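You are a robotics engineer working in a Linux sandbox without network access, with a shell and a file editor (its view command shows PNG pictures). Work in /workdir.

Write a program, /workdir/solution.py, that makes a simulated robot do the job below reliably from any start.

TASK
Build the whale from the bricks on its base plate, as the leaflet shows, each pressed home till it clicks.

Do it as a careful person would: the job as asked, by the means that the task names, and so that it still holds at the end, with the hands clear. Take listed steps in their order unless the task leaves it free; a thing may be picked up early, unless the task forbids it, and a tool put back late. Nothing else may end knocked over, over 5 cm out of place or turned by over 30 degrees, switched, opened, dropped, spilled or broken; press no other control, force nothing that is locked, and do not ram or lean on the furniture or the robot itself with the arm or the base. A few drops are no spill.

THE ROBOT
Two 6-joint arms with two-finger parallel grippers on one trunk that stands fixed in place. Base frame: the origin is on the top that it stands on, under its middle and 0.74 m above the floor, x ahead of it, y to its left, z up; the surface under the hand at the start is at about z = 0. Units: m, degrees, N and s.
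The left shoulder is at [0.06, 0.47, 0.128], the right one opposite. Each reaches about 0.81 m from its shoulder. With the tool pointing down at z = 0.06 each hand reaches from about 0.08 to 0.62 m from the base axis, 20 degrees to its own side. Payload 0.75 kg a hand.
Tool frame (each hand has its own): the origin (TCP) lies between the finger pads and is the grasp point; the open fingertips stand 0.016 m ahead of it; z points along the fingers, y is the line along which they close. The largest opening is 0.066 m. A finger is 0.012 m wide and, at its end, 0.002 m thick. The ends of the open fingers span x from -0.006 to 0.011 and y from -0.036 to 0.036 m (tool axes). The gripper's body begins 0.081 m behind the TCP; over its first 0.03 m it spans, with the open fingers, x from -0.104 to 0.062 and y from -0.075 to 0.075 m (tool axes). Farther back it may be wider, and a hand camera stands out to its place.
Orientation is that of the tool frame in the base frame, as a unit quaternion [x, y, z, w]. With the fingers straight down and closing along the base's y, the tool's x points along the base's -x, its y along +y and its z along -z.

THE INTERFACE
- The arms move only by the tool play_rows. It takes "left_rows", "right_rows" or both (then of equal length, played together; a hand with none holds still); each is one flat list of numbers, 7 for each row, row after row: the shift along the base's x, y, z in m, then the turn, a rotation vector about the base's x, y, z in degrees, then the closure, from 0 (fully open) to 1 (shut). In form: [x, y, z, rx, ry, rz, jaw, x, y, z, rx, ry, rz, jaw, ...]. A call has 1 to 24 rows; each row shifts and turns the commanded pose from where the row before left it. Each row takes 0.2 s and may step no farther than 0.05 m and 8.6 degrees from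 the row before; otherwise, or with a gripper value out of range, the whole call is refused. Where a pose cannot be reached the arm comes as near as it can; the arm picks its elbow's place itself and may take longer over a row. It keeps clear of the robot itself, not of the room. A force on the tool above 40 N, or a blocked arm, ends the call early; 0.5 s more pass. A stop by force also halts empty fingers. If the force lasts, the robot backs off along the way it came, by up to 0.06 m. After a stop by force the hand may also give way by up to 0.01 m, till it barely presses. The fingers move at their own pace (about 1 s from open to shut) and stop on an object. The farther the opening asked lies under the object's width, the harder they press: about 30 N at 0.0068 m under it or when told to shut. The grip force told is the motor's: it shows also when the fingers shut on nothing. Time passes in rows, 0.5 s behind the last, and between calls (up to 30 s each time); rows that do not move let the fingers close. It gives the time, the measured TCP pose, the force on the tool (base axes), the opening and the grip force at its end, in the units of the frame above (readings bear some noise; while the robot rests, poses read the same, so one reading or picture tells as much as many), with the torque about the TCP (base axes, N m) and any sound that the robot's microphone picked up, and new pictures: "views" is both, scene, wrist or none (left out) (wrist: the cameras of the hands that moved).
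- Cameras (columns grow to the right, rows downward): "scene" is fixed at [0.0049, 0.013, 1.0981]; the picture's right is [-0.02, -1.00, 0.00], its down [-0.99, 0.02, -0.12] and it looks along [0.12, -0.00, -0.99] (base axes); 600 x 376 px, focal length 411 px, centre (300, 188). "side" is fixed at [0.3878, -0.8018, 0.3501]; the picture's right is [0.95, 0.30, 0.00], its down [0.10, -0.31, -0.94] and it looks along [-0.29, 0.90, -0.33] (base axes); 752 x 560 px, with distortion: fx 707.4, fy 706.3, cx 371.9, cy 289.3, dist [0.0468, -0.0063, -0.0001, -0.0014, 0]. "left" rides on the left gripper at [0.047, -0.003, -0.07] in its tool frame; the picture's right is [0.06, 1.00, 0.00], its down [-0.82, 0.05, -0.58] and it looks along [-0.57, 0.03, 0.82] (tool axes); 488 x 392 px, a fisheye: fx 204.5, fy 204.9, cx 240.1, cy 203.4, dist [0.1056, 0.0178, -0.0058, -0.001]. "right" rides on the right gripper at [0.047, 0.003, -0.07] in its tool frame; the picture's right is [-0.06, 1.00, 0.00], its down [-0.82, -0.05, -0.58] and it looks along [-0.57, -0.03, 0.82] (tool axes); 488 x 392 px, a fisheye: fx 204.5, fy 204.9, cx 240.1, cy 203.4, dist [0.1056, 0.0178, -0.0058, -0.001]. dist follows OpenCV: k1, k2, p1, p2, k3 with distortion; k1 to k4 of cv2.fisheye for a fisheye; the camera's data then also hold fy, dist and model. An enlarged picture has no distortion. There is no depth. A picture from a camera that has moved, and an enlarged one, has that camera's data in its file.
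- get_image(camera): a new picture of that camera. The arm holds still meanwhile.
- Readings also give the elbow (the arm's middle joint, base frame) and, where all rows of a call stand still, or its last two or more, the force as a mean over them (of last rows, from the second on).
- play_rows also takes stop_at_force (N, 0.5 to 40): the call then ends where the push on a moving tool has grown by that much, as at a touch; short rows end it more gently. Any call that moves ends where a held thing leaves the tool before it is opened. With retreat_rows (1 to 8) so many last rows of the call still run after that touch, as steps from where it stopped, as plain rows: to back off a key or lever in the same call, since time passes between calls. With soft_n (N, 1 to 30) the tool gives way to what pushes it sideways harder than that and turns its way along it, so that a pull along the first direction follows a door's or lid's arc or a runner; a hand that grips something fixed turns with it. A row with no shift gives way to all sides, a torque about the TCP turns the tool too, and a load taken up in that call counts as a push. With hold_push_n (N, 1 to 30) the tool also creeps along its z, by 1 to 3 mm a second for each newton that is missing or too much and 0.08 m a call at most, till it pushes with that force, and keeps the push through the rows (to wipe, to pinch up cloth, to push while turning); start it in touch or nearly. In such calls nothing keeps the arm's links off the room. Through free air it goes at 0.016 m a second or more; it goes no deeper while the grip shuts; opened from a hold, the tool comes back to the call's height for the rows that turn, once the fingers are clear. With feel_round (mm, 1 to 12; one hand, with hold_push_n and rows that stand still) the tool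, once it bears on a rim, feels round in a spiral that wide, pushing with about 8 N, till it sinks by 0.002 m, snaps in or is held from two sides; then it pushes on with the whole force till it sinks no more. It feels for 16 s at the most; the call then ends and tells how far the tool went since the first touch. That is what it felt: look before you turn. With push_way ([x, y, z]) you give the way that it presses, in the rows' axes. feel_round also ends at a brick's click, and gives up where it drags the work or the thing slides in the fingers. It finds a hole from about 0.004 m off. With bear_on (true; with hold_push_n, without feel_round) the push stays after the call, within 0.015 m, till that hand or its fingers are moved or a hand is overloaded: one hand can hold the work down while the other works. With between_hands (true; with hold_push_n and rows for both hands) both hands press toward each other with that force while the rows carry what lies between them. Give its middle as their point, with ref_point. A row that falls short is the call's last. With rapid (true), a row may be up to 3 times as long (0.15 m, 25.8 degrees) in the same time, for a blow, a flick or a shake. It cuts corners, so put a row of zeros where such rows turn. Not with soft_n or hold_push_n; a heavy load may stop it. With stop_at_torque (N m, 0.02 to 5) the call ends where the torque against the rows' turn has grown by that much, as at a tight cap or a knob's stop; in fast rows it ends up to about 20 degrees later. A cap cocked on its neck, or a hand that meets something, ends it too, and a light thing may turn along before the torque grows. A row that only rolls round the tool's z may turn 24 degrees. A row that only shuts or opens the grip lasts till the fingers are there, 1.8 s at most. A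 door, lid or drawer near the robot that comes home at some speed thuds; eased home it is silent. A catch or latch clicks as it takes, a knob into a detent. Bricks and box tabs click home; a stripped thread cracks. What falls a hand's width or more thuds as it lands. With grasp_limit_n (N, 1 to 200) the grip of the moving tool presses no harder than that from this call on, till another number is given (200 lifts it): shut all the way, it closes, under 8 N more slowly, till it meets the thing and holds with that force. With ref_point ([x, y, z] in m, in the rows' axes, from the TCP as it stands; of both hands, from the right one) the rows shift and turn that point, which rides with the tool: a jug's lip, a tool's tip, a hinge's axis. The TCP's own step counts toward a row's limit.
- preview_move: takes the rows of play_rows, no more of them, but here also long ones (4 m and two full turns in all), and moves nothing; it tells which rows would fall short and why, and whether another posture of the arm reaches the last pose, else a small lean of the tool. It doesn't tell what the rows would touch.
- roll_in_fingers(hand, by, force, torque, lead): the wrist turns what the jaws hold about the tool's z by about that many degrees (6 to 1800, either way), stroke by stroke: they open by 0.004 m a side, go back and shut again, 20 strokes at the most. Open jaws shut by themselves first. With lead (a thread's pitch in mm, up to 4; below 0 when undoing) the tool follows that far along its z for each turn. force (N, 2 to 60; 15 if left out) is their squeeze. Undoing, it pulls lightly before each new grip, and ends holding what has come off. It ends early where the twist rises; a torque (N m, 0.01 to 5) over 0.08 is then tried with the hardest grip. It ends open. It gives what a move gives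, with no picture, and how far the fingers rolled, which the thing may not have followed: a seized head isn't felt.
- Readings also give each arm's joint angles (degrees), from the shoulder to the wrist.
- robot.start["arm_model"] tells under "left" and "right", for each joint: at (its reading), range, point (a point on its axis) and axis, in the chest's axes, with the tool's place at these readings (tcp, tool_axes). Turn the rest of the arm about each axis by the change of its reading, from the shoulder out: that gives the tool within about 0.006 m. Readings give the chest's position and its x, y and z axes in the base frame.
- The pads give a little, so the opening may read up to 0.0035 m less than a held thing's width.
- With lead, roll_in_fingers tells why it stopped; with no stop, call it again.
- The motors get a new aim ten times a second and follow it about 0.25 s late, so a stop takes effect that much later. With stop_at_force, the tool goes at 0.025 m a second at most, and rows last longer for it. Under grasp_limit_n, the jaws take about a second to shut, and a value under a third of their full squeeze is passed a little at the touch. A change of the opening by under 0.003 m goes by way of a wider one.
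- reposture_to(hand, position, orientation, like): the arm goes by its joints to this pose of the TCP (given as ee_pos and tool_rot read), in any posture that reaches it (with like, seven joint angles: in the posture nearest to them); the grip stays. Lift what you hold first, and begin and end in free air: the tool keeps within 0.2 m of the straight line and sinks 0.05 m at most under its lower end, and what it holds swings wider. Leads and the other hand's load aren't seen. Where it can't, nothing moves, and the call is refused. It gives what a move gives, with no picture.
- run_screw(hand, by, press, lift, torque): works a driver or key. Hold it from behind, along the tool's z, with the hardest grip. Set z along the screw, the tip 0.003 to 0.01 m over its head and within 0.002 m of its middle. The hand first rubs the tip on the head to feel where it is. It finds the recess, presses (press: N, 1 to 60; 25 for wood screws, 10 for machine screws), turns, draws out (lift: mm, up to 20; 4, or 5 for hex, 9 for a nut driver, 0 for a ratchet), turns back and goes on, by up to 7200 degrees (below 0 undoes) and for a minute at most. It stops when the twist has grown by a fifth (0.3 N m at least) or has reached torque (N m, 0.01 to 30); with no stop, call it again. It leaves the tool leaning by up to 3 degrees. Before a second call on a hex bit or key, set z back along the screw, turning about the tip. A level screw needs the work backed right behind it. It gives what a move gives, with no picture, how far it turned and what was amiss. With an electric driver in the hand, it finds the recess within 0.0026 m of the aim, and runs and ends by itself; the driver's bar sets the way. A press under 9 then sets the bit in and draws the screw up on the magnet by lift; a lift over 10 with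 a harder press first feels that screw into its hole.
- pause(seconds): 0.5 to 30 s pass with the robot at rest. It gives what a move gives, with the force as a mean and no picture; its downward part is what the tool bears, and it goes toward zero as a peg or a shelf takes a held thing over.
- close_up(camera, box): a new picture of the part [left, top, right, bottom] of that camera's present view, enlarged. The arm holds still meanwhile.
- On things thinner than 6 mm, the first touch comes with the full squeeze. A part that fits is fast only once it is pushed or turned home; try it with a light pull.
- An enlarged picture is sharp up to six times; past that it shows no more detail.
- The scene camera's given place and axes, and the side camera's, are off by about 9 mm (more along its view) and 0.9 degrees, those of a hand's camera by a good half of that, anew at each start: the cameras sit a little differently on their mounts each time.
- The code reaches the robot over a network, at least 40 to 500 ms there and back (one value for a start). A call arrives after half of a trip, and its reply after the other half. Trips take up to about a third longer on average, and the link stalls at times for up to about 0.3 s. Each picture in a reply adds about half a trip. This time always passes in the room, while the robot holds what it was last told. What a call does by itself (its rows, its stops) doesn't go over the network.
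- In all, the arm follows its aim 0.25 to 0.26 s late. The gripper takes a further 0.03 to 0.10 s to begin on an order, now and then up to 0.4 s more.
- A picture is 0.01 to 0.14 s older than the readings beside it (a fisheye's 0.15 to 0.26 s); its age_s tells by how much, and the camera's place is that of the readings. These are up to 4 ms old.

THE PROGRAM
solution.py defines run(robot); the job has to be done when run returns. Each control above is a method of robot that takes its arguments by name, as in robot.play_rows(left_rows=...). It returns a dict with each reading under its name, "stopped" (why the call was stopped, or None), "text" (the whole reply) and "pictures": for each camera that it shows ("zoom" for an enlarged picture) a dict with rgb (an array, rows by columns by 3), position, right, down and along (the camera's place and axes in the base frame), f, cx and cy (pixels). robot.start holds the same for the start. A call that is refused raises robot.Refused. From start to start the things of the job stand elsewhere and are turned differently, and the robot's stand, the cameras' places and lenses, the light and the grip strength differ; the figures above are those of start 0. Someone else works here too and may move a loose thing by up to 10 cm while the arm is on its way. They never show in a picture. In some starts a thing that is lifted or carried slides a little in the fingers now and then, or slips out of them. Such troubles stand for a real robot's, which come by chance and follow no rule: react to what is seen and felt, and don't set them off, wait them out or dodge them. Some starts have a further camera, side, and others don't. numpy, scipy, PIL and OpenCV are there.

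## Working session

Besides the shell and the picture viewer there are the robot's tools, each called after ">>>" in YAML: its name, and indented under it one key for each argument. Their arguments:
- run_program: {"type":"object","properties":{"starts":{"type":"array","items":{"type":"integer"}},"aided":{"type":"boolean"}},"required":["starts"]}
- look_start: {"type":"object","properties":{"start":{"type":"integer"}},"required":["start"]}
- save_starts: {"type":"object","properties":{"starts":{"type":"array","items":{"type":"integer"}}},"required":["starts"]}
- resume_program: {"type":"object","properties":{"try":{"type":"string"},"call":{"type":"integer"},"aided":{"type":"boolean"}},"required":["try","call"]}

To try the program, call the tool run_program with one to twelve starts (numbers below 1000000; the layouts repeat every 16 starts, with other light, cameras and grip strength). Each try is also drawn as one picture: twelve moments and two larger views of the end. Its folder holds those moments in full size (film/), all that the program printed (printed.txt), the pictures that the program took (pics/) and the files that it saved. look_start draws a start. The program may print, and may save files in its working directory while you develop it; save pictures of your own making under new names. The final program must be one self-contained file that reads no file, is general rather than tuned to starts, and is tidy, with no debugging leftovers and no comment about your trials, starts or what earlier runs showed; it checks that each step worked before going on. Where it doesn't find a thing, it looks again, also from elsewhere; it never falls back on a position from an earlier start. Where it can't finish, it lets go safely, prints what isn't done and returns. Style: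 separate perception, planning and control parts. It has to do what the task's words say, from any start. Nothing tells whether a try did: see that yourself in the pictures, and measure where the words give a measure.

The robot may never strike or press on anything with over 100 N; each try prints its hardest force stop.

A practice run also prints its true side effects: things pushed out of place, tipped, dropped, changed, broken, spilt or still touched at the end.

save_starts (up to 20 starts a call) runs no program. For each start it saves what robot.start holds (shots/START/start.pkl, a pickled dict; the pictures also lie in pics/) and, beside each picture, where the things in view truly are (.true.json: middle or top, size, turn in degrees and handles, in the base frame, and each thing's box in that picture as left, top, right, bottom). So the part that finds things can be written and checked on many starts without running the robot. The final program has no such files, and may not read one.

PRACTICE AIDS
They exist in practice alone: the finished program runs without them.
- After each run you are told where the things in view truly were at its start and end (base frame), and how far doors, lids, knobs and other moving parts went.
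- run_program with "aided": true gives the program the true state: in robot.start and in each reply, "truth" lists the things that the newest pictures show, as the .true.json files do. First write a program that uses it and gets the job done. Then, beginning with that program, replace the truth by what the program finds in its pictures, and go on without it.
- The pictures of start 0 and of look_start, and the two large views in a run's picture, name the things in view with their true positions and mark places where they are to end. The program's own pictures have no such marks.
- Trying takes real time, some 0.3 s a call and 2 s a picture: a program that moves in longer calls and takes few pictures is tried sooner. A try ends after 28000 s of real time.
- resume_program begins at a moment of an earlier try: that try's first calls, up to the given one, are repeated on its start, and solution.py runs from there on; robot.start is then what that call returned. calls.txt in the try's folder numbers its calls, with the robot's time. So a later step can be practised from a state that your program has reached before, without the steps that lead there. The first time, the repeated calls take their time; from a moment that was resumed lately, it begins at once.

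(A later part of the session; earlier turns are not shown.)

>>> run_program:
  starts: [119,120,121,122,123,124,125,126,127,128,129,130]

```text
start 119: the program ran to its end; ended at 641 s after 409 calls; force stops 0; side effects: none; picture: runs/034_start119/film.png
truly, at the start (base frame, m): light green base plate middle [0.309, -0.037, 0.013], turned 103.0 degrees; white two-by-four brick middle [0.341, 0.301, 0.02], turned 31.0 degrees; white two-by-three brick middle [0.431, 0.136, 0.02], turned 72.0 degrees; grey two-by-six building plate middle [0.4, -0.283, 0.013], turned 158.0 degrees; red two-by-two building plate middle [0.178, 0.078, 0.005], turned 94.0 degrees; blue two-by-four building plate middle [0.254, 0.105, 0.013], turned -139.0 degrees; blue two-by-four brick middle [0.438, -0.173, 0.02], turned 73.0 degrees; blue two-by-two sloped brick middle [0.375, 0.49, 0.012], turned 42.0 degrees; blue two-by-two brick middle [0.092, -0.106, 0.012], turned -175.0 degrees; grey two-by-four building plate middle [0.027, 0.155, 0.005], turned -143.0 degrees; blue two-by-two sloped brick middle [0.142, 0.209, 0.012], turned -59.0 degrees; light blue round brick middle [0.32, 0.181, 0.02], turned 54.0 degrees; white round plate middle [0.222, -0.326, 0.013], turned 162.0 degrees; building board middle [0.335, 0.02, 0.007], turned -90.0 degrees; whale leaflet middle [0.607, 0.001, 0.133], turned -92.0 degrees
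truly, at the end (base frame, m): light green base plate middle [0.307, -0.039, 0.013], turned 103.0 degrees; white two-by-four brick middle [0.3, -0.007, 0.026], turned -77.0 degrees; white two-by-three brick middle [0.312, -0.062, 0.026], turned 103.0 degrees; grey two-by-six building plate middle [0.304, -0.023, 0.039], turned -167.0 degrees; red two-by-two building plate middle [0.296, 0.008, 0.039], turned 13.0 degrees; blue two-by-four building plate middle [0.314, -0.07, 0.039], turned -77.0 degrees; blue two-by-four brick middle [0.3, -0.007, 0.052], turned 103.0 degrees; blue two-by-two sloped brick middle [0.296, 0.008, 0.071], turned 103.0 degrees; blue two-by-two brick middle [0.318, -0.085, 0.052], turned -167.0 degrees; grey two-by-four building plate middle [0.318, -0.086, 0.065], turned 13.0 degrees; blue two-by-two sloped brick middle [0.311, -0.054, 0.052], turned -77.0 degrees; light blue round brick middle [0.303, -0.023, 0.071], turned 13.0 degrees; white round plate middle [0.303, -0.023, 0.084], turned -77.0 degrees
The whale is built.

start 120: the program ran to its end; ended at 735 s after 366 calls; force stops 0; side effects: none; picture: runs/034_start120/film.png
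truly, at the start (base frame, m): light green base plate middle [0.273, -0.027, 0.013], turned -103.0 degrees; white two-by-four brick middle [0.354, 0.139, 0.02], turned 173.0 degrees; white two-by-three brick middle [0.155, 0.104, 0.012], turned -118.0 degrees; grey two-by-six building plate middle [0.393, -0.27, 0.013], turned 67.0 degrees; red two-by-two building plate middle [0.412, -0.09, 0.013], turned 180.0 degrees; blue two-by-four building plate middle [0.38, 0.476, 0.005], turned 10.0 degrees; blue two-by-four brick middle [0.421, -0.171, 0.02], turned -28.0 degrees; blue two-by-two sloped brick middle [0.205, 0.465, 0.012], turned -179.0 degrees; blue two-by-two brick middle [0.259, -0.297, 0.02], turned -134.0 degrees; grey two-by-four building plate middle [0.406, 0.24, 0.013], turned -112.0 degrees; blue two-by-two sloped brick middle [0.239, 0.141, 0.02], turned 66.0 degrees; light blue round brick middle [0.145, 0.205, 0.012], turned 96.0 degrees; white round plate middle [0.406, -0.038, 0.013], turned 76.0 degrees; building board middle [0.335, 0.02, 0.007], turned -90.0 degrees; whale leaflet middle [0.612, 0.049, 0.133], turned -90.0 degrees
truly, at the end (base frame, m): light green base plate middle [0.272, -0.037, 0.013], turned -103.0 degrees; white two-by-four brick middle [0.265, -0.068, 0.026], turned -103.0 degrees; white two-by-three brick middle [0.277, -0.014, 0.026], turned -103.0 degrees; grey two-by-six building plate middle [0.268, -0.053, 0.039], turned -13.0 degrees; red two-by-two building plate middle [0.261, -0.084, 0.039], turned 167.0 degrees; blue two-by-four building plate middle [0.279, -0.006, 0.039], turned -103.0 degrees; blue two-by-four brick middle [0.265, -0.068, 0.052], turned -103.0 degrees; blue two-by-two sloped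 brick middle [0.276, -0.021, 0.052], turned 77.0 degrees; blue two-by-two brick middle [0.283, 0.01, 0.052], turned -103.0 degrees; grey two-by-four building plate middle [0.283, 0.01, 0.065], turned -13.0 degrees; blue two-by-two sloped brick middle [0.261, -0.084, 0.071], turned -103.0 degrees; light blue round brick middle [0.268, -0.053, 0.071], turned 77.0 degrees; white round plate middle [0.268, -0.053, 0.084], turned 77.0 degrees
The whale is built.

start 121: the program ran to its end; ended at 769 s after 422 calls; force stops 0; side effects: none; picture: runs/034_start121/film.png
truly, at the start (base frame, m): light green base plate middle [0.368, 0.058, 0.013], turned -29.0 degrees; white two-by-four brick middle [0.239, 0.484, 0.012], turned 5.0 degrees; white two-by-three brick middle [0.234, 0.244, 0.02], turned 155.0 degrees; grey two-by-six building plate middle [0.404, -0.185, 0.013], turned 12.0 degrees; red two-by-two building plate middle [0.423, -0.109, 0.013], turned -21.0 degrees; blue two-by-four building plate middle [0.488, 0.469, 0.005], turned -167.0 degrees; blue two-by-four brick middle [0.31, -0.102, 0.02], turned -20.0 degrees; blue two-by-two sloped brick middle [0.403, 0.371, 0.02], turned -48.0 degrees; blue two-by-two brick middle [0.358, -0.335, 0.02], turned 13.0 degrees; grey two-by-four building plate middle [0.32, 0.361, 0.013], turned 143.0 degrees; blue two-by-two sloped brick middle [0.116, 0.162, 0.012], turned -23.0 degrees; light blue round brick middle [0.406, 0.207, 0.02], turned 35.0 degrees; white round plate middle [0.088, -0.125, 0.005], turned -87.0 degrees; building board middle [0.335, 0.02, 0.007], turned -90.0 degrees; whale leaflet middle [0.608, 0.043, 0.133], turned -92.0 degrees
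truly, at the end (base frame, m): light green base plate middle [0.362, 0.061, 0.013], turned -28.0 degrees; white two-by-four brick middle [0.333, 0.077, 0.026], turned -28.0 degrees; white two-by-three brick middle [0.383, 0.05, 0.026], turned 152.0 degrees; grey two-by-six building plate middle [0.347, 0.069, 0.039], turned 62.0 degrees; red two-by-two building plate middle [0.319, 0.084, 0.039], turned 61.0 degrees; blue two-by-four building plate middle [0.39, 0.046, 0.039], turned 152.0 degrees; blue two-by-four brick middle [0.333, 0.077, 0.052], turned 151.0 degrees; blue two-by-two sloped brick middle [0.376, 0.054, 0.052], turned -28.0 degrees; blue two-by-two brick middle [0.404, 0.039, 0.052], turned 152.0 degrees; grey two-by-four building plate middle [0.404, 0.039, 0.064], turned 62.0 degrees; blue two-by-two sloped brick middle [0.319, 0.084, 0.071], turned 152.0 degrees; light blue round brick middle [0.347, 0.069, 0.071], turned 61.0 degrees; white round plate middle [0.347, 0.069, 0.084], turned -29.0 degrees
Setback: the grey 2x6 plate slipped out of the fingers
The whale is built.

start 122: the program ran to its end; ended at 676 s after 410 calls; force stops 0; side effects: none; picture: runs/034_start122/film.png
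truly, at the start (base frame, m): light green base plate middle [0.327, 0.107, 0.013], turned -174.0 degrees; white two-by-four brick middle [0.242, 0.02, 0.02], turned -178.0 degrees; white two-by-three brick middle [0.252, 0.466, 0.012], turned -42.0 degrees; grey two-by-six building plate middle [0.272, -0.063, 0.013], turned 3.0 degrees; red two-by-two building plate middle [0.351, -0.045, 0.013], turned -95.0 degrees; blue two-by-four building plate middle [0.357, 0.207, 0.013], turned -28.0 degrees; blue two-by-four brick middle [0.423, -0.266, 0.02], turned 5.0 degrees; blue two-by-two sloped brick middle [0.26, 0.306, 0.02], turned 105.0 degrees; blue two-by-two brick middle [0.353, -0.149, 0.02], turned -123.0 degrees; grey two-by-four building plate middle [0.419, 0.356, 0.013], turned -44.0 degrees; blue two-by-two sloped brick middle [0.385, 0.459, 0.012], turned 149.0 degrees; light blue round brick middle [0.108, 0.129, 0.012], turned 54.0 degrees; white round plate middle [0.304, -0.292, 0.013], turned -1.0 degrees; building board middle [0.339, 0.003, 0.007], turned -91.0 degrees; whale leaflet middle [0.605, 0.018, 0.133], turned -89.0 degrees
truly, at the end (base frame, m): light green base plate middle [0.329, 0.107, 0.013], turned -175.0 degrees; white two-by-four brick middle [0.361, 0.109, 0.026], turned -175.0 degrees; white two-by-three brick middle [0.305, 0.105, 0.026], turned 5.0 degrees; grey two-by-six building plate middle [0.345, 0.108, 0.039], turned 95.0 degrees; red two-by-two building plate middle [0.377, 0.111, 0.039], turned -85.0 degrees; blue two-by-four building plate middle [0.297, 0.104, 0.039], turned 5.0 degrees; blue two-by-four brick middle [0.361, 0.109, 0.052], turned -175.0 degrees; blue two-by-two sloped brick middle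 [0.313, 0.106, 0.052], turned -175.0 degrees; blue two-by-two brick middle [0.281, 0.103, 0.052], turned 5.0 degrees; grey two-by-four building plate middle [0.281, 0.103, 0.064], turned -85.0 degrees; blue two-by-two sloped brick middle [0.377, 0.111, 0.071], turned 5.0 degrees; light blue round brick middle [0.345, 0.108, 0.071], turned -175.0 degrees; white round plate middle [0.345, 0.108, 0.084], turned -175.0 degrees
The whale is built.

start 123: the program ran to its end; ended at 685 s after 426 calls; force stops 0; side effects: none; picture: runs/034_start123/film.png
truly, at the start (base frame, m): light green base plate middle [0.373, -0.017, 0.013], turned 81.0 degrees; white two-by-four brick middle [0.227, 0.176, 0.02], turned -87.0 degrees; white two-by-three brick middle [0.085, 0.117, 0.012], turned -47.0 degrees; grey two-by-six building plate middle [0.15, -0.149, 0.005], turned 145.0 degrees; red two-by-two building plate middle [0.259, 0.089, 0.013], turned 172.0 degrees; blue two-by-four building plate middle [0.215, 0.495, 0.005], turned -110.0 degrees; blue two-by-four brick middle [0.142, -0.036, 0.012], turned -22.0 degrees; blue two-by-two sloped brick middle [0.428, 0.491, 0.012], turned 25.0 degrees; blue two-by-two brick middle [0.344, -0.333, 0.02], turned -139.0 degrees; grey two-by-four building plate middle [0.319, 0.368, 0.013], turned -105.0 degrees; blue two-by-two sloped brick middle [0.299, 0.269, 0.02], turned 97.0 degrees; light blue round brick middle [0.391, 0.147, 0.02], turned 121.0 degrees; white round plate middle [0.386, -0.24, 0.013], turned -52.0 degrees; building board middle [0.335, 0.02, 0.007], turned -90.0 degrees; whale leaflet middle [0.603, 0.027, 0.133], turned -87.0 degrees
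truly, at the end (base frame, m): light green base plate middle [0.371, -0.018, 0.013], turned 81.0 degrees; white two-by-four brick middle [0.366, -0.049, 0.026], turned -99.0 degrees; white two-by-three brick middle [0.375, 0.006, 0.026], turned -99.0 degrees; grey two-by-six building plate middle [0.369, -0.034, 0.039], turned -9.0 degrees; red two-by-two building plate middle [0.364, -0.065, 0.039], turned 171.0 degrees; blue two-by-four building plate middle [0.376, 0.014, 0.039], turned 81.0 degrees; blue two-by-four brick middle [0.366, -0.049, 0.052], turned 81.0 degrees; blue two-by-two sloped brick middle [0.374, -0.002, 0.052], turned 81.0 degrees; blue two-by-two brick middle [0.379, 0.03, 0.052], turned -99.0 degrees; grey two-by-four building plate middle [0.379, 0.03, 0.064], turned -9.0 degrees; blue two-by-two sloped brick middle [0.364, -0.065, 0.071], turned -99.0 degrees; light blue round brick middle [0.369, -0.034, 0.071], turned 81.0 degrees; white round plate middle [0.369, -0.034, 0.084], turned -9.0 degrees
The whale is built.

start 124: the program ran to its end; ended at 766 s after 383 calls; force stops 0; side effects: none; picture: runs/034_start124/film.png
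truly, at the start (base frame, m): light green base plate middle [0.356, 0.01, 0.013], turned -84.0 degrees; white two-by-four brick middle [0.348, 0.184, 0.02], turned -51.0 degrees; white two-by-three brick middle [0.241, 0.358, 0.02], turned -108.0 degrees; grey two-by-six building plate middle [0.161, 0.004, 0.005], turned 74.0 degrees; red two-by-two building plate middle [0.128, 0.118, 0.005], turned 36.0 degrees; blue two-by-four building plate middle [0.26, 0.282, 0.013], turned -78.0 degrees; blue two-by-four brick middle [0.45, -0.11, 0.02], turned 77.0 degrees; blue two-by-two sloped brick middle [0.363, 0.428, 0.02], turned 69.0 degrees; blue two-by-two brick middle [0.425, -0.187, 0.02], turned 85.0 degrees; grey two-by-four building plate middle [0.07, 0.23, 0.005], turned 41.0 degrees; blue two-by-two sloped brick middle [0.153, 0.19, 0.012], turned -68.0 degrees; light blue round brick middle [0.417, 0.223, 0.02], turned 134.0 degrees; white round plate middle [0.213, -0.164, 0.015], turned 41.0 degrees; building board middle [0.342, 0.054, 0.007], turned -89.0 degrees; whale leaflet middle [0.612, 0.09, 0.133], turned -87.0 degrees
truly, at the end (base frame, m): light green base plate middle [0.357, 0.006, 0.013], turned -84.0 degrees; white two-by-four brick middle [0.36, -0.026, 0.026], turned -84.0 degrees; white two-by-three brick middle [0.354, 0.029, 0.026], turned -84.0 degrees; grey two-by-six building plate middle [0.358, -0.01, 0.039], turned 6.0 degrees; red two-by-two building plate middle [0.362, -0.042, 0.039], turned 6.0 degrees; blue two-by-four building plate middle [0.354, 0.037, 0.039], turned -84.0 degrees; blue two-by-four brick middle [0.36, -0.026, 0.052], turned 96.0 degrees; blue two-by-two sloped brick middle [0.355, 0.022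, 0.052], turned 96.0 degrees; blue two-by-two brick middle [0.352, 0.053, 0.052], turned 96.0 degrees; grey two-by-four building plate middle [0.352, 0.053, 0.065], turned -174.0 degrees; blue two-by-two sloped brick middle [0.362, -0.042, 0.071], turned -84.0 degrees; light blue round brick middle [0.359, -0.01, 0.071], turned 96.0 degrees; white round plate middle [0.359, -0.01, 0.084], turned 6.0 degrees
The whale is built.

start 125: the program ran to its end; ended at 653 s after 405 calls; force stops 0; side effects: none; picture: runs/034_start125/film.png
truly, at the start (base frame, m): light green base plate middle [0.326, -0.146, 0.013], turned 87.0 degrees; white two-by-four brick middle [0.09, 0.16, 0.012], turned 74.0 degrees; white two-by-three brick middle [0.318, 0.274, 0.02], turned -151.0 degrees; grey two-by-six building plate middle [0.124, -0.235, 0.005], turned 104.0 degrees; red two-by-two building plate middle [0.387, -0.349, 0.013], turned -89.0 degrees; blue two-by-four building plate middle [0.383, 0.41, 0.005], turned -109.0 degrees; blue two-by-four brick middle [0.308, -0.41, 0.02], turned -138.0 degrees; blue two-by-two sloped brick middle [0.261, 0.379, 0.012], turned 46.0 degrees; blue two-by-two brick middle [0.228, -0.038, 0.02], turned -88.0 degrees; grey two-by-four building plate middle [0.393, -0.016, 0.013], turned 64.0 degrees; blue two-by-two sloped brick middle [0.306, 0.215, 0.02], turned -100.0 degrees; light blue round brick middle [0.261, 0.136, 0.02], turned 32.0 degrees; white round plate middle [0.231, -0.435, 0.013], turned 79.0 degrees
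truly, at the end (base frame, m): light green base plate middle [0.326, -0.142, 0.013], turned 87.0 degrees; white two-by-four brick middle [0.328, -0.11, 0.026], turned 87.0 degrees; white two-by-three brick middle [0.325, -0.166, 0.026], turned 87.0 degrees; grey two-by-six building plate middle [0.327, -0.126, 0.039], turned -3.0 degrees; red two-by-two building plate middle [0.329, -0.094, 0.039], turned -3.0 degrees; blue two-by-four building plate middle [0.324, -0.174, 0.039], turned 87.0 degrees; blue two-by-four brick middle [0.328, -0.11, 0.052], turned -93.0 degrees; blue two-by-two sloped brick middle [0.329, -0.094, 0.071], turned 87.0 degrees; blue two-by-two brick middle [0.323, -0.19, 0.052], turned -93.0 degrees; grey two-by-four building plate middle [0.323, -0.19, 0.065], turned -3.0 degrees; blue two-by-two sloped brick middle [0.325, -0.158, 0.052], turned -93.0 degrees; light blue round brick middle [0.327, -0.126, 0.071], turned -3.0 degrees; white round plate middle [0.327, -0.126, 0.084], turned 177.0 degrees
The whale is built.

start 126: the program ran to its end; ended at 786 s after 421 calls; force stops 0; side effects: none; picture: runs/034_start126/film.png
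truly, at the start (base frame, m): light green base plate middle [0.4, -0.047, 0.013], turned 94.0 degrees; white two-by-four brick middle [0.325, 0.157, 0.02], turned 8.0 degrees; white two-by-three brick middle [0.067, 0.148, 0.012], turned -121.0 degrees; grey two-by-six building plate middle [0.409, -0.246, 0.013], turned -113.0 degrees; red two-by-two building plate middle [0.351, -0.344, 0.013], turned -36.0 degrees; blue two-by-four building plate middle [0.432, 0.095, 0.013], turned 117.0 degrees; blue two-by-four brick middle [0.231, -0.243, 0.02], turned 105.0 degrees; blue two-by-two sloped brick middle [0.42, 0.183, 0.02], turned -69.0 degrees; blue two-by-two brick middle [0.169, 0.033, 0.012], turned 91.0 degrees; grey two-by-four building plate middle [0.144, 0.26, 0.005], turned 54.0 degrees; blue two-by-two sloped brick middle [0.243, -0.024, 0.02], turned 140.0 degrees; light blue round brick middle [0.329, 0.475, 0.012], turned 22.0 degrees; white round plate middle [0.312, -0.155, 0.013], turned 53.0 degrees; building board middle [0.335, 0.02, 0.007], turned -90.0 degrees; whale leaflet middle [0.606, 0.044, 0.133], turned -89.0 degrees
truly, at the end (base frame, m): light green base plate middle [0.375, -0.065, 0.013], turned 95.0 degrees; white two-by-four brick middle [0.378, -0.097, 0.026], turned -85.0 degrees; white two-by-three brick middle [0.373, -0.041, 0.026], turned -85.0 degrees; grey two-by-six building plate middle [0.377, -0.081, 0.039], turned -175.0 degrees; red two-by-two building plate middle [0.379, -0.113, 0.039], turned 5.0 degrees; blue two-by-four building plate middle [0.373, -0.033, 0.039], turned 95.0 degrees; blue two-by-four brick middle [0.378, -0.097, 0.052], turned 95.0 degrees; blue two-by-two sloped brick middle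 [0.379, -0.113, 0.071], turned -85.0 degrees; blue two-by-two brick middle [0.371, -0.017, 0.052], turned 95.0 degrees; grey two-by-four building plate middle [0.371, -0.017, 0.064], turned 5.0 degrees; blue two-by-two sloped brick middle [0.374, -0.049, 0.052], turned 95.0 degrees; light blue round brick middle [0.377, -0.081, 0.071], turned -85.0 degrees; white round plate middle [0.377, -0.081, 0.084], turned 95.0 degrees
The whale is built.

start 127: the program ran to its end; ended at 1066 s after 565 calls; force stops 0; side effects: none; picture: runs/034_start127/film.png
truly, at the start (base frame, m): light green base plate middle [0.273, 0.112, 0.013], turned -98.0 degrees; white two-by-four brick middle [0.364, 0.24, 0.02], turned 175.0 degrees; white two-by-three brick middle [0.394, 0.104, 0.02], turned 86.0 degrees; grey two-by-six building plate middle [0.264, -0.211, 0.013], turned 12.0 degrees; red two-by-two building plate middle [0.175, -0.097, 0.013], turned -54.0 degrees; blue two-by-four building plate middle [0.032, 0.169, 0.005], turned 117.0 degrees; blue two-by-four brick middle [0.18, -0.005, 0.02], turned 91.0 degrees; blue two-by-two sloped brick middle [0.326, 0.554, 0.012], turned 57.0 degrees; blue two-by-two brick middle [0.231, -0.288, 0.02], turned 36.0 degrees; grey two-by-four building plate middle [0.239, 0.244, 0.013], turned 17.0 degrees; blue two-by-two sloped brick middle [0.312, -0.054, 0.02], turned -27.0 degrees; light blue round brick middle [0.183, 0.316, 0.02], turned -168.0 degrees; white round plate middle [0.24, -0.042, 0.013], turned -178.0 degrees; building board middle [0.284, 0.069, 0.007], turned -90.0 degrees; whale leaflet middle [0.539, 0.068, 0.133], turned -91.0 degrees
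truly, at the end (base frame, m): light green base plate middle [0.276, 0.11, 0.013], turned -97.0 degrees; white two-by-four brick middle [0.272, 0.079, 0.026], turned -97.0 degrees; white two-by-three brick middle [0.28, 0.134, 0.026], turned 83.0 degrees; grey two-by-six building plate middle [0.274, 0.095, 0.039], turned 173.0 degrees; red two-by-two building plate middle [0.27, 0.063, 0.039], turned 172.0 degrees; blue two-by-four building plate middle [0.281, 0.142, 0.039], turned 83.0 degrees; blue two-by-four brick middle [0.272, 0.079, 0.052], turned 82.0 degrees; blue two-by-two sloped brick middle [0.278, 0.126, 0.052], turned 82.0 degrees; blue two-by-two brick middle [0.283, 0.158, 0.052], turned 82.0 degrees; grey two-by-four building plate middle [0.283, 0.158, 0.065], turned -8.0 degrees; blue two-by-two sloped brick middle [0.27, 0.063, 0.071], turned -98.0 degrees; light blue round brick middle [0.274, 0.095, 0.071], turned 172.0 degrees; white round plate middle [0.274, 0.095, 0.084], turned 172.0 degrees
Setback: the left arm was stopped: stopped in row 15 (left hand): the held thing left the tool; the commanded pose is now the measured one
Setback: no grey 2x6 plate can be taken
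Setback: no grey 2x6 plate can be taken
The whale is built.

start 128: the program ran to its end; ended at 711 s after 371 calls; force stops 0; side effects: none; picture: runs/034_start128/film.png
truly, at the start (base frame, m): light green base plate middle [0.243, 0.08, 0.013], turned -110.0 degrees; white two-by-four brick middle [0.048, 0.12, 0.012], turned -106.0 degrees; white two-by-three brick middle [0.362, 0.142, 0.02], turned 29.0 degrees; grey two-by-six building plate middle [0.086, -0.153, 0.005], turned -95.0 degrees; red two-by-two building plate middle [0.339, -0.309, 0.013], turned -118.0 degrees; blue two-by-four building plate middle [-0.009, 0.251, 0.005], turned -97.0 degrees; blue two-by-four brick middle [0.364, -0.056, 0.02], turned 171.0 degrees; blue two-by-two sloped brick middle [0.227, 0.47, 0.012], turned -90.0 degrees; blue two-by-two brick middle [0.184, -0.264, 0.02], turned -56.0 degrees; grey two-by-four building plate middle [0.218, 0.29, 0.013], turned -92.0 degrees; blue two-by-two sloped brick middle [0.374, 0.296, 0.02], turned -88.0 degrees; light blue round brick middle [0.062, 0.198, 0.012], turned -91.0 degrees; white round plate middle [0.118, -0.012, 0.005], turned 130.0 degrees; building board middle [0.285, 0.02, 0.007], turned -90.0 degrees; whale leaflet middle [0.557, 0.018, 0.133], turned -89.0 degrees
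truly, at the end (base frame, m): light green base plate middle [0.244, 0.081, 0.013], turned -110.0 degrees; white two-by-four brick middle [0.234, 0.051, 0.026], turned -110.0 degrees; white two-by-three brick middle [0.253, 0.104, 0.026], turned 70.0 degrees; grey two-by-six building plate middle [0.239, 0.066, 0.039], turned -20.0 degrees; red two-by-two building plate middle [0.228, 0.036, 0.039], turned -110.0 degrees; blue two-by-four building plate middle [0.255, 0.111, 0.039], turned -110.0 degrees; blue two-by-four brick middle [0.234, 0.051, 0.052], turned 70.0 degrees; blue two-by-two sloped brick middle [0.25, 0.096, 0.052], turned 70.0 degrees; blue two-by-two brick middle [0.261, 0.127, 0.052], turned -20.0 degrees; grey two-by-four building plate middle [0.261, 0.127, 0.065], turned -20.0 degrees; blue two-by-two sloped brick middle [0.228, 0.036, 0.071], turned -110.0 degrees; light blue round brick middle [0.239, 0.066, 0.071], turned -110.0 degrees; white round plate middle [0.239, 0.066, 0.084], turned 70.0 degrees
Setback: the right arm was stopped: stopped in row 19 (right hand): the held thing left the tool; the commanded pose is now the measured one
The whale is built.

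start 129: the program ran to its end; ended at 634 s after 407 calls; force stops 0; side effects: none; picture: runs/034_start129/film.png
truly, at the start (base frame, m): light green base plate middle [0.318, -0.103, 0.013], turned -91.0 degrees; white two-by-four brick middle [0.108, 0.148, 0.012], turned 65.0 degrees; white two-by-three brick middle [0.382, 0.014, 0.02], turned 176.0 degrees; grey two-by-six building plate middle [0.245, -0.34, 0.013], turned -84.0 degrees; red two-by-two building plate middle [0.354, -0.247, 0.013], turned 114.0 degrees; blue two-by-four building plate middle [0.434, 0.115, 0.013], turned 111.0 degrees; blue two-by-four brick middle [0.423, -0.198, 0.02], turned 162.0 degrees; blue two-by-two sloped brick middle [0.321, 0.011, 0.02], turned 176.0 degrees; blue two-by-two brick middle [0.18, -0.046, 0.012], turned 82.0 degrees; grey two-by-four building plate middle [0.376, 0.25, 0.013], turned -5.0 degrees; blue two-by-two sloped brick middle [0.229, -0.204, 0.02], turned 103.0 degrees; light blue round brick middle [0.147, 0.328, 0.012], turned -168.0 degrees; white round plate middle [0.121, -0.288, 0.005], turned -135.0 degrees; building board middle [0.335, -0.1, 0.007], turned -90.0 degrees; whale leaflet middle [0.598, -0.076, 0.133], turned -92.0 degrees
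truly, at the end (base frame, m): light green base plate middle [0.32, -0.095, 0.013], turned -92.0 degrees; white two-by-four brick middle [0.321, -0.064, 0.026], turned 88.0 degrees; white two-by-three brick middle [0.32, -0.119, 0.026], turned 88.0 degrees; grey two-by-six building plate middle [0.321, -0.079, 0.039], turned 178.0 degrees; red two-by-two building plate middle [0.322, -0.047, 0.039], turned 178.0 degrees; blue two-by-four building plate middle [0.319, -0.127, 0.039], turned 89.0 degrees; blue two-by-four brick middle [0.321, -0.063, 0.052], turned 88.0 degrees; blue two-by-two sloped brick middle [0.322, -0.047, 0.071], turned 88.0 degrees; blue two-by-two brick middle [0.319, -0.143, 0.052], turned 179.0 degrees; grey two-by-four building plate middle [0.319, -0.144, 0.065], turned 179.0 degrees; blue two-by-two sloped brick middle [0.32, -0.112, 0.052], turned -91.0 degrees; light blue round brick middle [0.321, -0.079, 0.071], turned 178.0 degrees; white round plate middle [0.321, -0.079, 0.084], turned -92.0 degrees; building board middle [0.335, -0.1, 0.007], turned -90.0 degrees
The whale is built.

start 130: the program ran to its end; ended at 510 s after 320 calls; force stops 0; side effects: none; picture: runs/034_start130/film.png
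truly, at the start (base frame, m): light green base plate middle [0.304, 0.008, 0.013], turned 174.0 degrees; white two-by-four brick middle [0.121, 0.157, 0.012], turned 130.0 degrees; white two-by-three brick middle [0.358, 0.122, 0.02], turned 169.0 degrees; grey two-by-six building plate middle [0.14, -0.087, 0.005], turned -146.0 degrees; red two-by-two building plate middle [0.18, 0.003, 0.005], turned -161.0 degrees; blue two-by-four building plate middle [0.364, 0.479, 0.005], turned 8.0 degrees; blue two-by-four brick middle [0.092, -0.245, 0.012], turned -120.0 degrees; blue two-by-two sloped brick middle [0.169, 0.373, 0.012], turned -115.0 degrees; blue two-by-two brick middle [0.317, -0.313, 0.02], turned 30.0 degrees; grey two-by-four building plate middle [0.268, 0.155, 0.013], turned -155.0 degrees; blue two-by-two sloped brick middle [0.405, 0.371, 0.02], turned -152.0 degrees; light blue round brick middle [0.414, 0.186, 0.02], turned -172.0 degrees; white round plate middle [0.405, -0.291, 0.013], turned 135.0 degrees; building board middle [0.335, 0.02, 0.007], turned -90.0 degrees; whale leaflet middle [0.599, 0.012, 0.133], turned -92.0 degrees; yellow travel box front wall middle [0.111, 0.02, -0.179], turned to 0.0 degrees (shut 90.0, open 0.0)
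truly, at the end (base frame, m): light green base plate middle [0.302, 0.002, 0.013], turned 175.0 degrees; white two-by-four brick middle [0.27, 0.005, 0.026], turned 175.0 degrees; white two-by-three brick middle [0.326, 0.0, 0.026], turned 175.0 degrees; grey two-by-six building plate middle [0.286, 0.004, 0.039], turned -95.0 degrees; red two-by-two building plate middle [0.254, 0.007, 0.039], turned -5.0 degrees; blue two-by-four building plate middle [0.334, -0.001, 0.039], turned 175.0 degrees; blue two-by-four brick middle [0.27, 0.005, 0.052], turned 175.0 degrees; blue two-by-two sloped brick middle [0.254, 0.007, 0.071], turned 175.0 degrees; blue two-by-two brick middle [0.35, -0.002, 0.052], turned -6.0 degrees; grey two-by-four building plate middle [0.35, -0.002, 0.065], turned 84.0 degrees; blue two-by-two sloped brick middle [0.318, 0.001, 0.052], turned -5.0 degrees; light blue round brick middle [0.286, 0.004, 0.071], turned -95.0 degrees; white round plate middle [0.286, 0.004, 0.084], turned 85.0 degrees
truly, parts that move: yellow travel box front wall turns from 90 (shut) to 0 (open) degrees: 0 at the start, 0 to 0 on the way, 0 at the end
Setback: the grey 2x4 plate is no longer where it was
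The whale is built.
```

View /workdir/runs/034_start127/film.png

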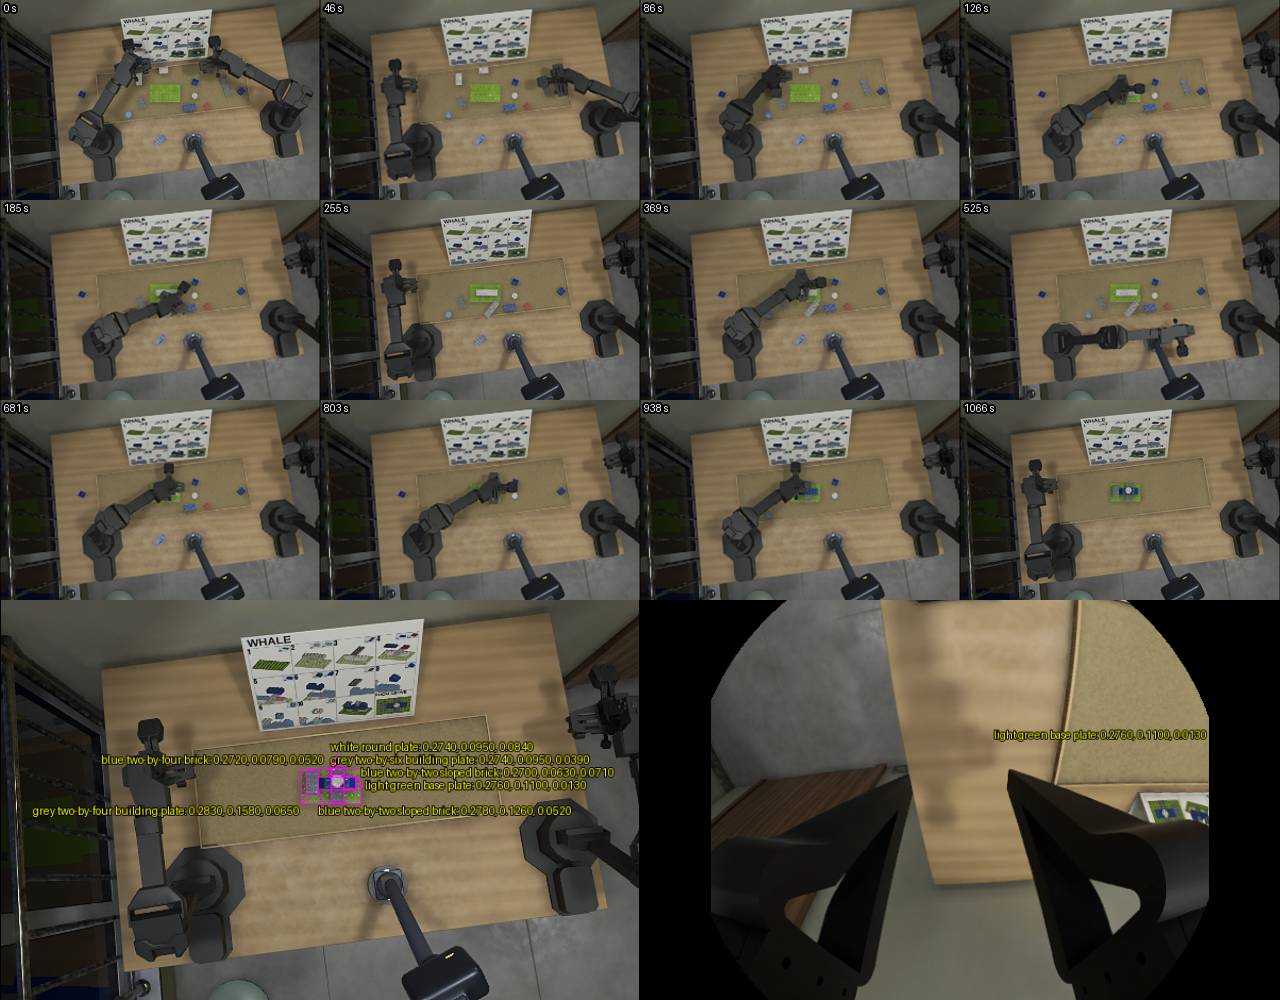

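```bash
cd /workdir && ls runs/034_start127 && grep -n -i "left the tool\|thud" runs/034_start12[178]/calls.txt | cut -c1-260 | head; cat src/j_build.py
```

```text
calls.txt
film
film.png
pics
printed.txt
solution.py


# =============================================================================
# Control: the job
# =============================================================================

class Builder(Handler):
    """Builds the whale step by step, and gets over setbacks. Past `PATIENCE` seconds it tries nothing twice."""

    ATTEMPTS = 8
    PATIENCE = 2000
    RELAY_COST = 1.3

    def build(self):
        """Do the leaflet's steps in their order, each only once the one before it is done."""
        if not self.persist(self.get_bearings):
            return
        self.persist(self.sweep, 0.85, lambda: sum(part.known for part in self.table.loose) >= len(LEAFLET))
        for step in LEAFLET:
            log("==== STEP", len(self.table.built), step.kind.name)  #DBG
            self.drop_caution()
            self.lost = self.ear.clicked = False
            self.last_seen, self.left_at, self.vantages = self.table.base[:3, 3], None, []
            if not self.persist(self.add, step):
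                return
            self.table.built.append(step)
            save()  #DBG

    def withdraw(self):
        """Lay down whatever is still held, and take the hand away."""
        if len(self.table.built) < len(LEAFLET):
            self.persist(self.recover)
        if self.at_work is not None:
            self.persist(self.park, self.at_work)

    def add(self, step):
        """Fetch the step's part, seat it and check it; after a setback, go on from where the part is."""
        if self.lost and self.retrieve(step):
            return
        self.bring_base_into_reach()
        self.seat(self.fetch(step), step)

    # --- fetching a part -----------------------------------------------------

    def fetch(self, step):
        """Returns the arm that now holds the step's part; the other arm brings the part nearer if need be."""
        for relays in range(4):
            arm, part, grasp, direct = self.find(step, self.RELAY_COST * 4 ** relays)
            self.take(arm, step.kind, upright(part.pose), grasp)
            self.lift(arm)
            if direct:
                return arm
            self.put_down(arm, step, self.planner.best_seater(step)[1])
        raise Setback("the %s can't be brought to its seat" % step.kind.name)

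    def find(self, step, relay_cost):
        """Bring a hand over a part of the step's kind and make sure of it. Returns how to take it."""
        table, arm, seen, searches = self.table, None, [], 0
        for attempt in range(12):
            if not table.candidates(step.kind):
                arm, seen, searches = None, [], searches + 1
                if searches > 3:
                    break
                self.search(step.kind)
            planner, candidates = self.planner, table.candidates(step.kind)
            for part in candidates:
                if part in seen and part.inspected and part.distance(arm.tips[:3, 3]) < 0.06:
                    plan = planner.fetching(step, part, [arm.reach], relay_cost, self.wanted_room)
                    if plan is not None:
                        log("plan", arm.side, "open", plan[1].opening, "centred", plan[1].plain, "direct", plan[2])  #DBG
                        return arm, part, plan[1], plan[2]
            part, plan = candidates[0], None
            if part.known and part.kind.shape.columns == step.kind.shape.columns:
                plan = planner.fetching(step, part, list(self.arms), relay_cost, self.wanted_room)
            if part.kind is step.kind:
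                self.last_seen = part.pose[:3, 3]
            table.forget(part)
            if part in seen and part.known and part.kind is step.kind and (plan is None or attempt == 8):
                arm = self.drag_free(part.kind, table.standing(part.pose))
            elif plan is None:
                arm = self.go_to_see(part.pose[:3, 3])
            else:
                arm = self.go_over(plan[0], table.standing(part.pose) @ plan[1].tips)
            seen = [] if arm is None else self.scan(arm)
        self.lost = True
        raise Setback("no %s can be taken" % step.kind.name)

    def search(self, kind):
        """Look for a missing part from above, then with the hands."""
        self.survey()
        self.sweep(1.0, lambda: self.table.candidates(kind))
        if not self.table.candidates(kind):
            self.lost = True
            raise Setback("no %s is to be found" % kind.name)

    # --- after a setback -----------------------------------------------------

    @staticmethod
    def succeeds(action, *arguments):
        """Do something, and tell whether it went well. A refused call counts as a setback like any other."""
        try:
            action(*arguments)
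        except Exception as setback:
            print("Setback:", setback)
            log("SETBACK", setback); STATE["setbacks"] += 1  #DBG
            if not isinstance(setback, Setback): import traceback; print(traceback.format_exc()[-900:])  #DBG
            return False
        return True

    def persist(self, action, *arguments):
        """Do something, and after a setback get free and try again. Tells whether it was done."""
        for attempt in range(self.ATTEMPTS):
            if (attempt == 0 or self.succeeds(self.recover)) and self.succeeds(action, *arguments):
                return True
            if max(arm.clock for arm in self.arms.values()) > self.PATIENCE:
                break
            if STATE["setbacks"] >= STATE["most"]: break  #DBG
        return False

    def recover(self):
        """Get the hand free and empty, and see what lies under it."""
        arm, table = self.at_work, self.table
        if arm is None:
            return
        load, arm.load = arm.load, None
        caught = self.on_studs or arm.stopped
        arm.relax()
        arm.grip((1 - arm.closure) * OPEN_WIDTH)
        if load is not None and arm.grips_a_part and not caught:
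            arm.load = load
            arm.rise(25 * MM)
            self.put_down(arm, LEAFLET[len(table.built)], arm.reach)
            return
        if arm.closure == 1 and arm.opening > 4 * MM:
            self.let_go(arm, max(arm.opening + 4 * MM, 38 * MM))
        arm.rise(max(LOOSE_TOP + Planner.HOVER - arm.tips[2, 3], 15 * MM))
        arm.grip(OPEN_WIDTH)
        if load is not None:
            self.lost, self.last_seen = True, arm.tips[:3, 3]
        known = table.count(load)
        self.scan(arm)
        if table.has_turned_up(load, known):
            self.lost = False

    def find_fallen(self, step):
        """The pose of the step's part if it lies tipped over on the table or anyhow on the whale; else None."""
        table, kind, known = self.table, step.kind, self.table.count(step.kind)
        spots = [part.pose[:3, 3] for part in table.loose
                 if part.score < Sighting.CLEAR and colour_distance(part.tint, kind.colour) < 4]
        spots += [table.base[:3, 3], self.last_seen]
        spots.sort(key=lambda spot: np.linalg.norm((spot - self.last_seen)[:2]))
        while spots:
            for arm, picture in self.views_of(spots[0], step):
                if table.has_turned_up(kind, known):
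                    return None
                place = table.see_stray(picture, arm.covers(2 * MM), kind, spots[0])
                if place is not None:
                    return place
            spots = [spot for spot in spots if np.linalg.norm((spot - spots[0])[:2]) > 0.06]
        return None

    def retrieve(self, step):
        """Deal with a part that has gone astray: get it onto its seat (True), or else lay it down flat."""
        table, shape = self.table, step.kind.shape
        tried, self.left_at = self.left_at, None
        place = self.find_fallen(step) if tried is None else tried
        if place is None:
            self.lost = False
            return self.ear.clicked
        self.last_seen = place[:3, 3]
        table.forget(*table.parts_near(place[:3, 3], table.SAME_PLACE))
        aside, height = lie_of(shape, inverse(table.base @ step.seat) @ place)
        over = apply(place, shape.corners)[:, 2].max() + 25 * MM
        way = self.planner.rescuing(shape, place)
        lies_right = aside < (2.5 * MM if way is None else 1.0 * MM) or (aside < 2.5 * MM and height < self.ENTERED)
        if tried is None and lies_right and height < self.RESTING + 3 * MM:
            self.press_home(self.go_over_seat(step, over), step, table.base)
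            return True
        if way is None:
            self.scan(self.drag_free(step.kind, place, flat=False))
            return False
        reach, grasp = way
        arm = self.go_over(reach, place @ grasp.tips, over)
        self.take(arm, step.kind, place, grasp, flat=False)
        on_base = (np.abs(apply(inverse(table.base), place[:3, 3])[:2]) < BASE_PLATE.shape.half).all()
        if on_base and not self.comes_free(arm):
            if aside > 4 * MM:
                raise Setback("what was taken for the %s is fixed to the whale" % step.kind.name)
            self.press_home(arm, step, self.press_on(arm, step, table.base, height))
            return True
        self.lift(arm)
        strain = self.planner.seating(reach, step, inverse(arm.held))[0]
        if on_base and arm.held[2, 2] < -0.99 and strain < Planner.MOST_STRAIN:
            self.seat(arm, step)
            return True
        self.put_down(arm, step, self.planner.best_seater(step)[1])
        return False


def run(robot):
    builder = Builder(robot)
    builder.build()
    builder.withdraw()
    left = [step.kind.name for step in LEAFLET[len(builder.table.built):]]
    print("Not placed: " + ", ".join(left) if left else "The whale is built.")
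    save(); print("clock", STATE["clock"])  #DBG
```

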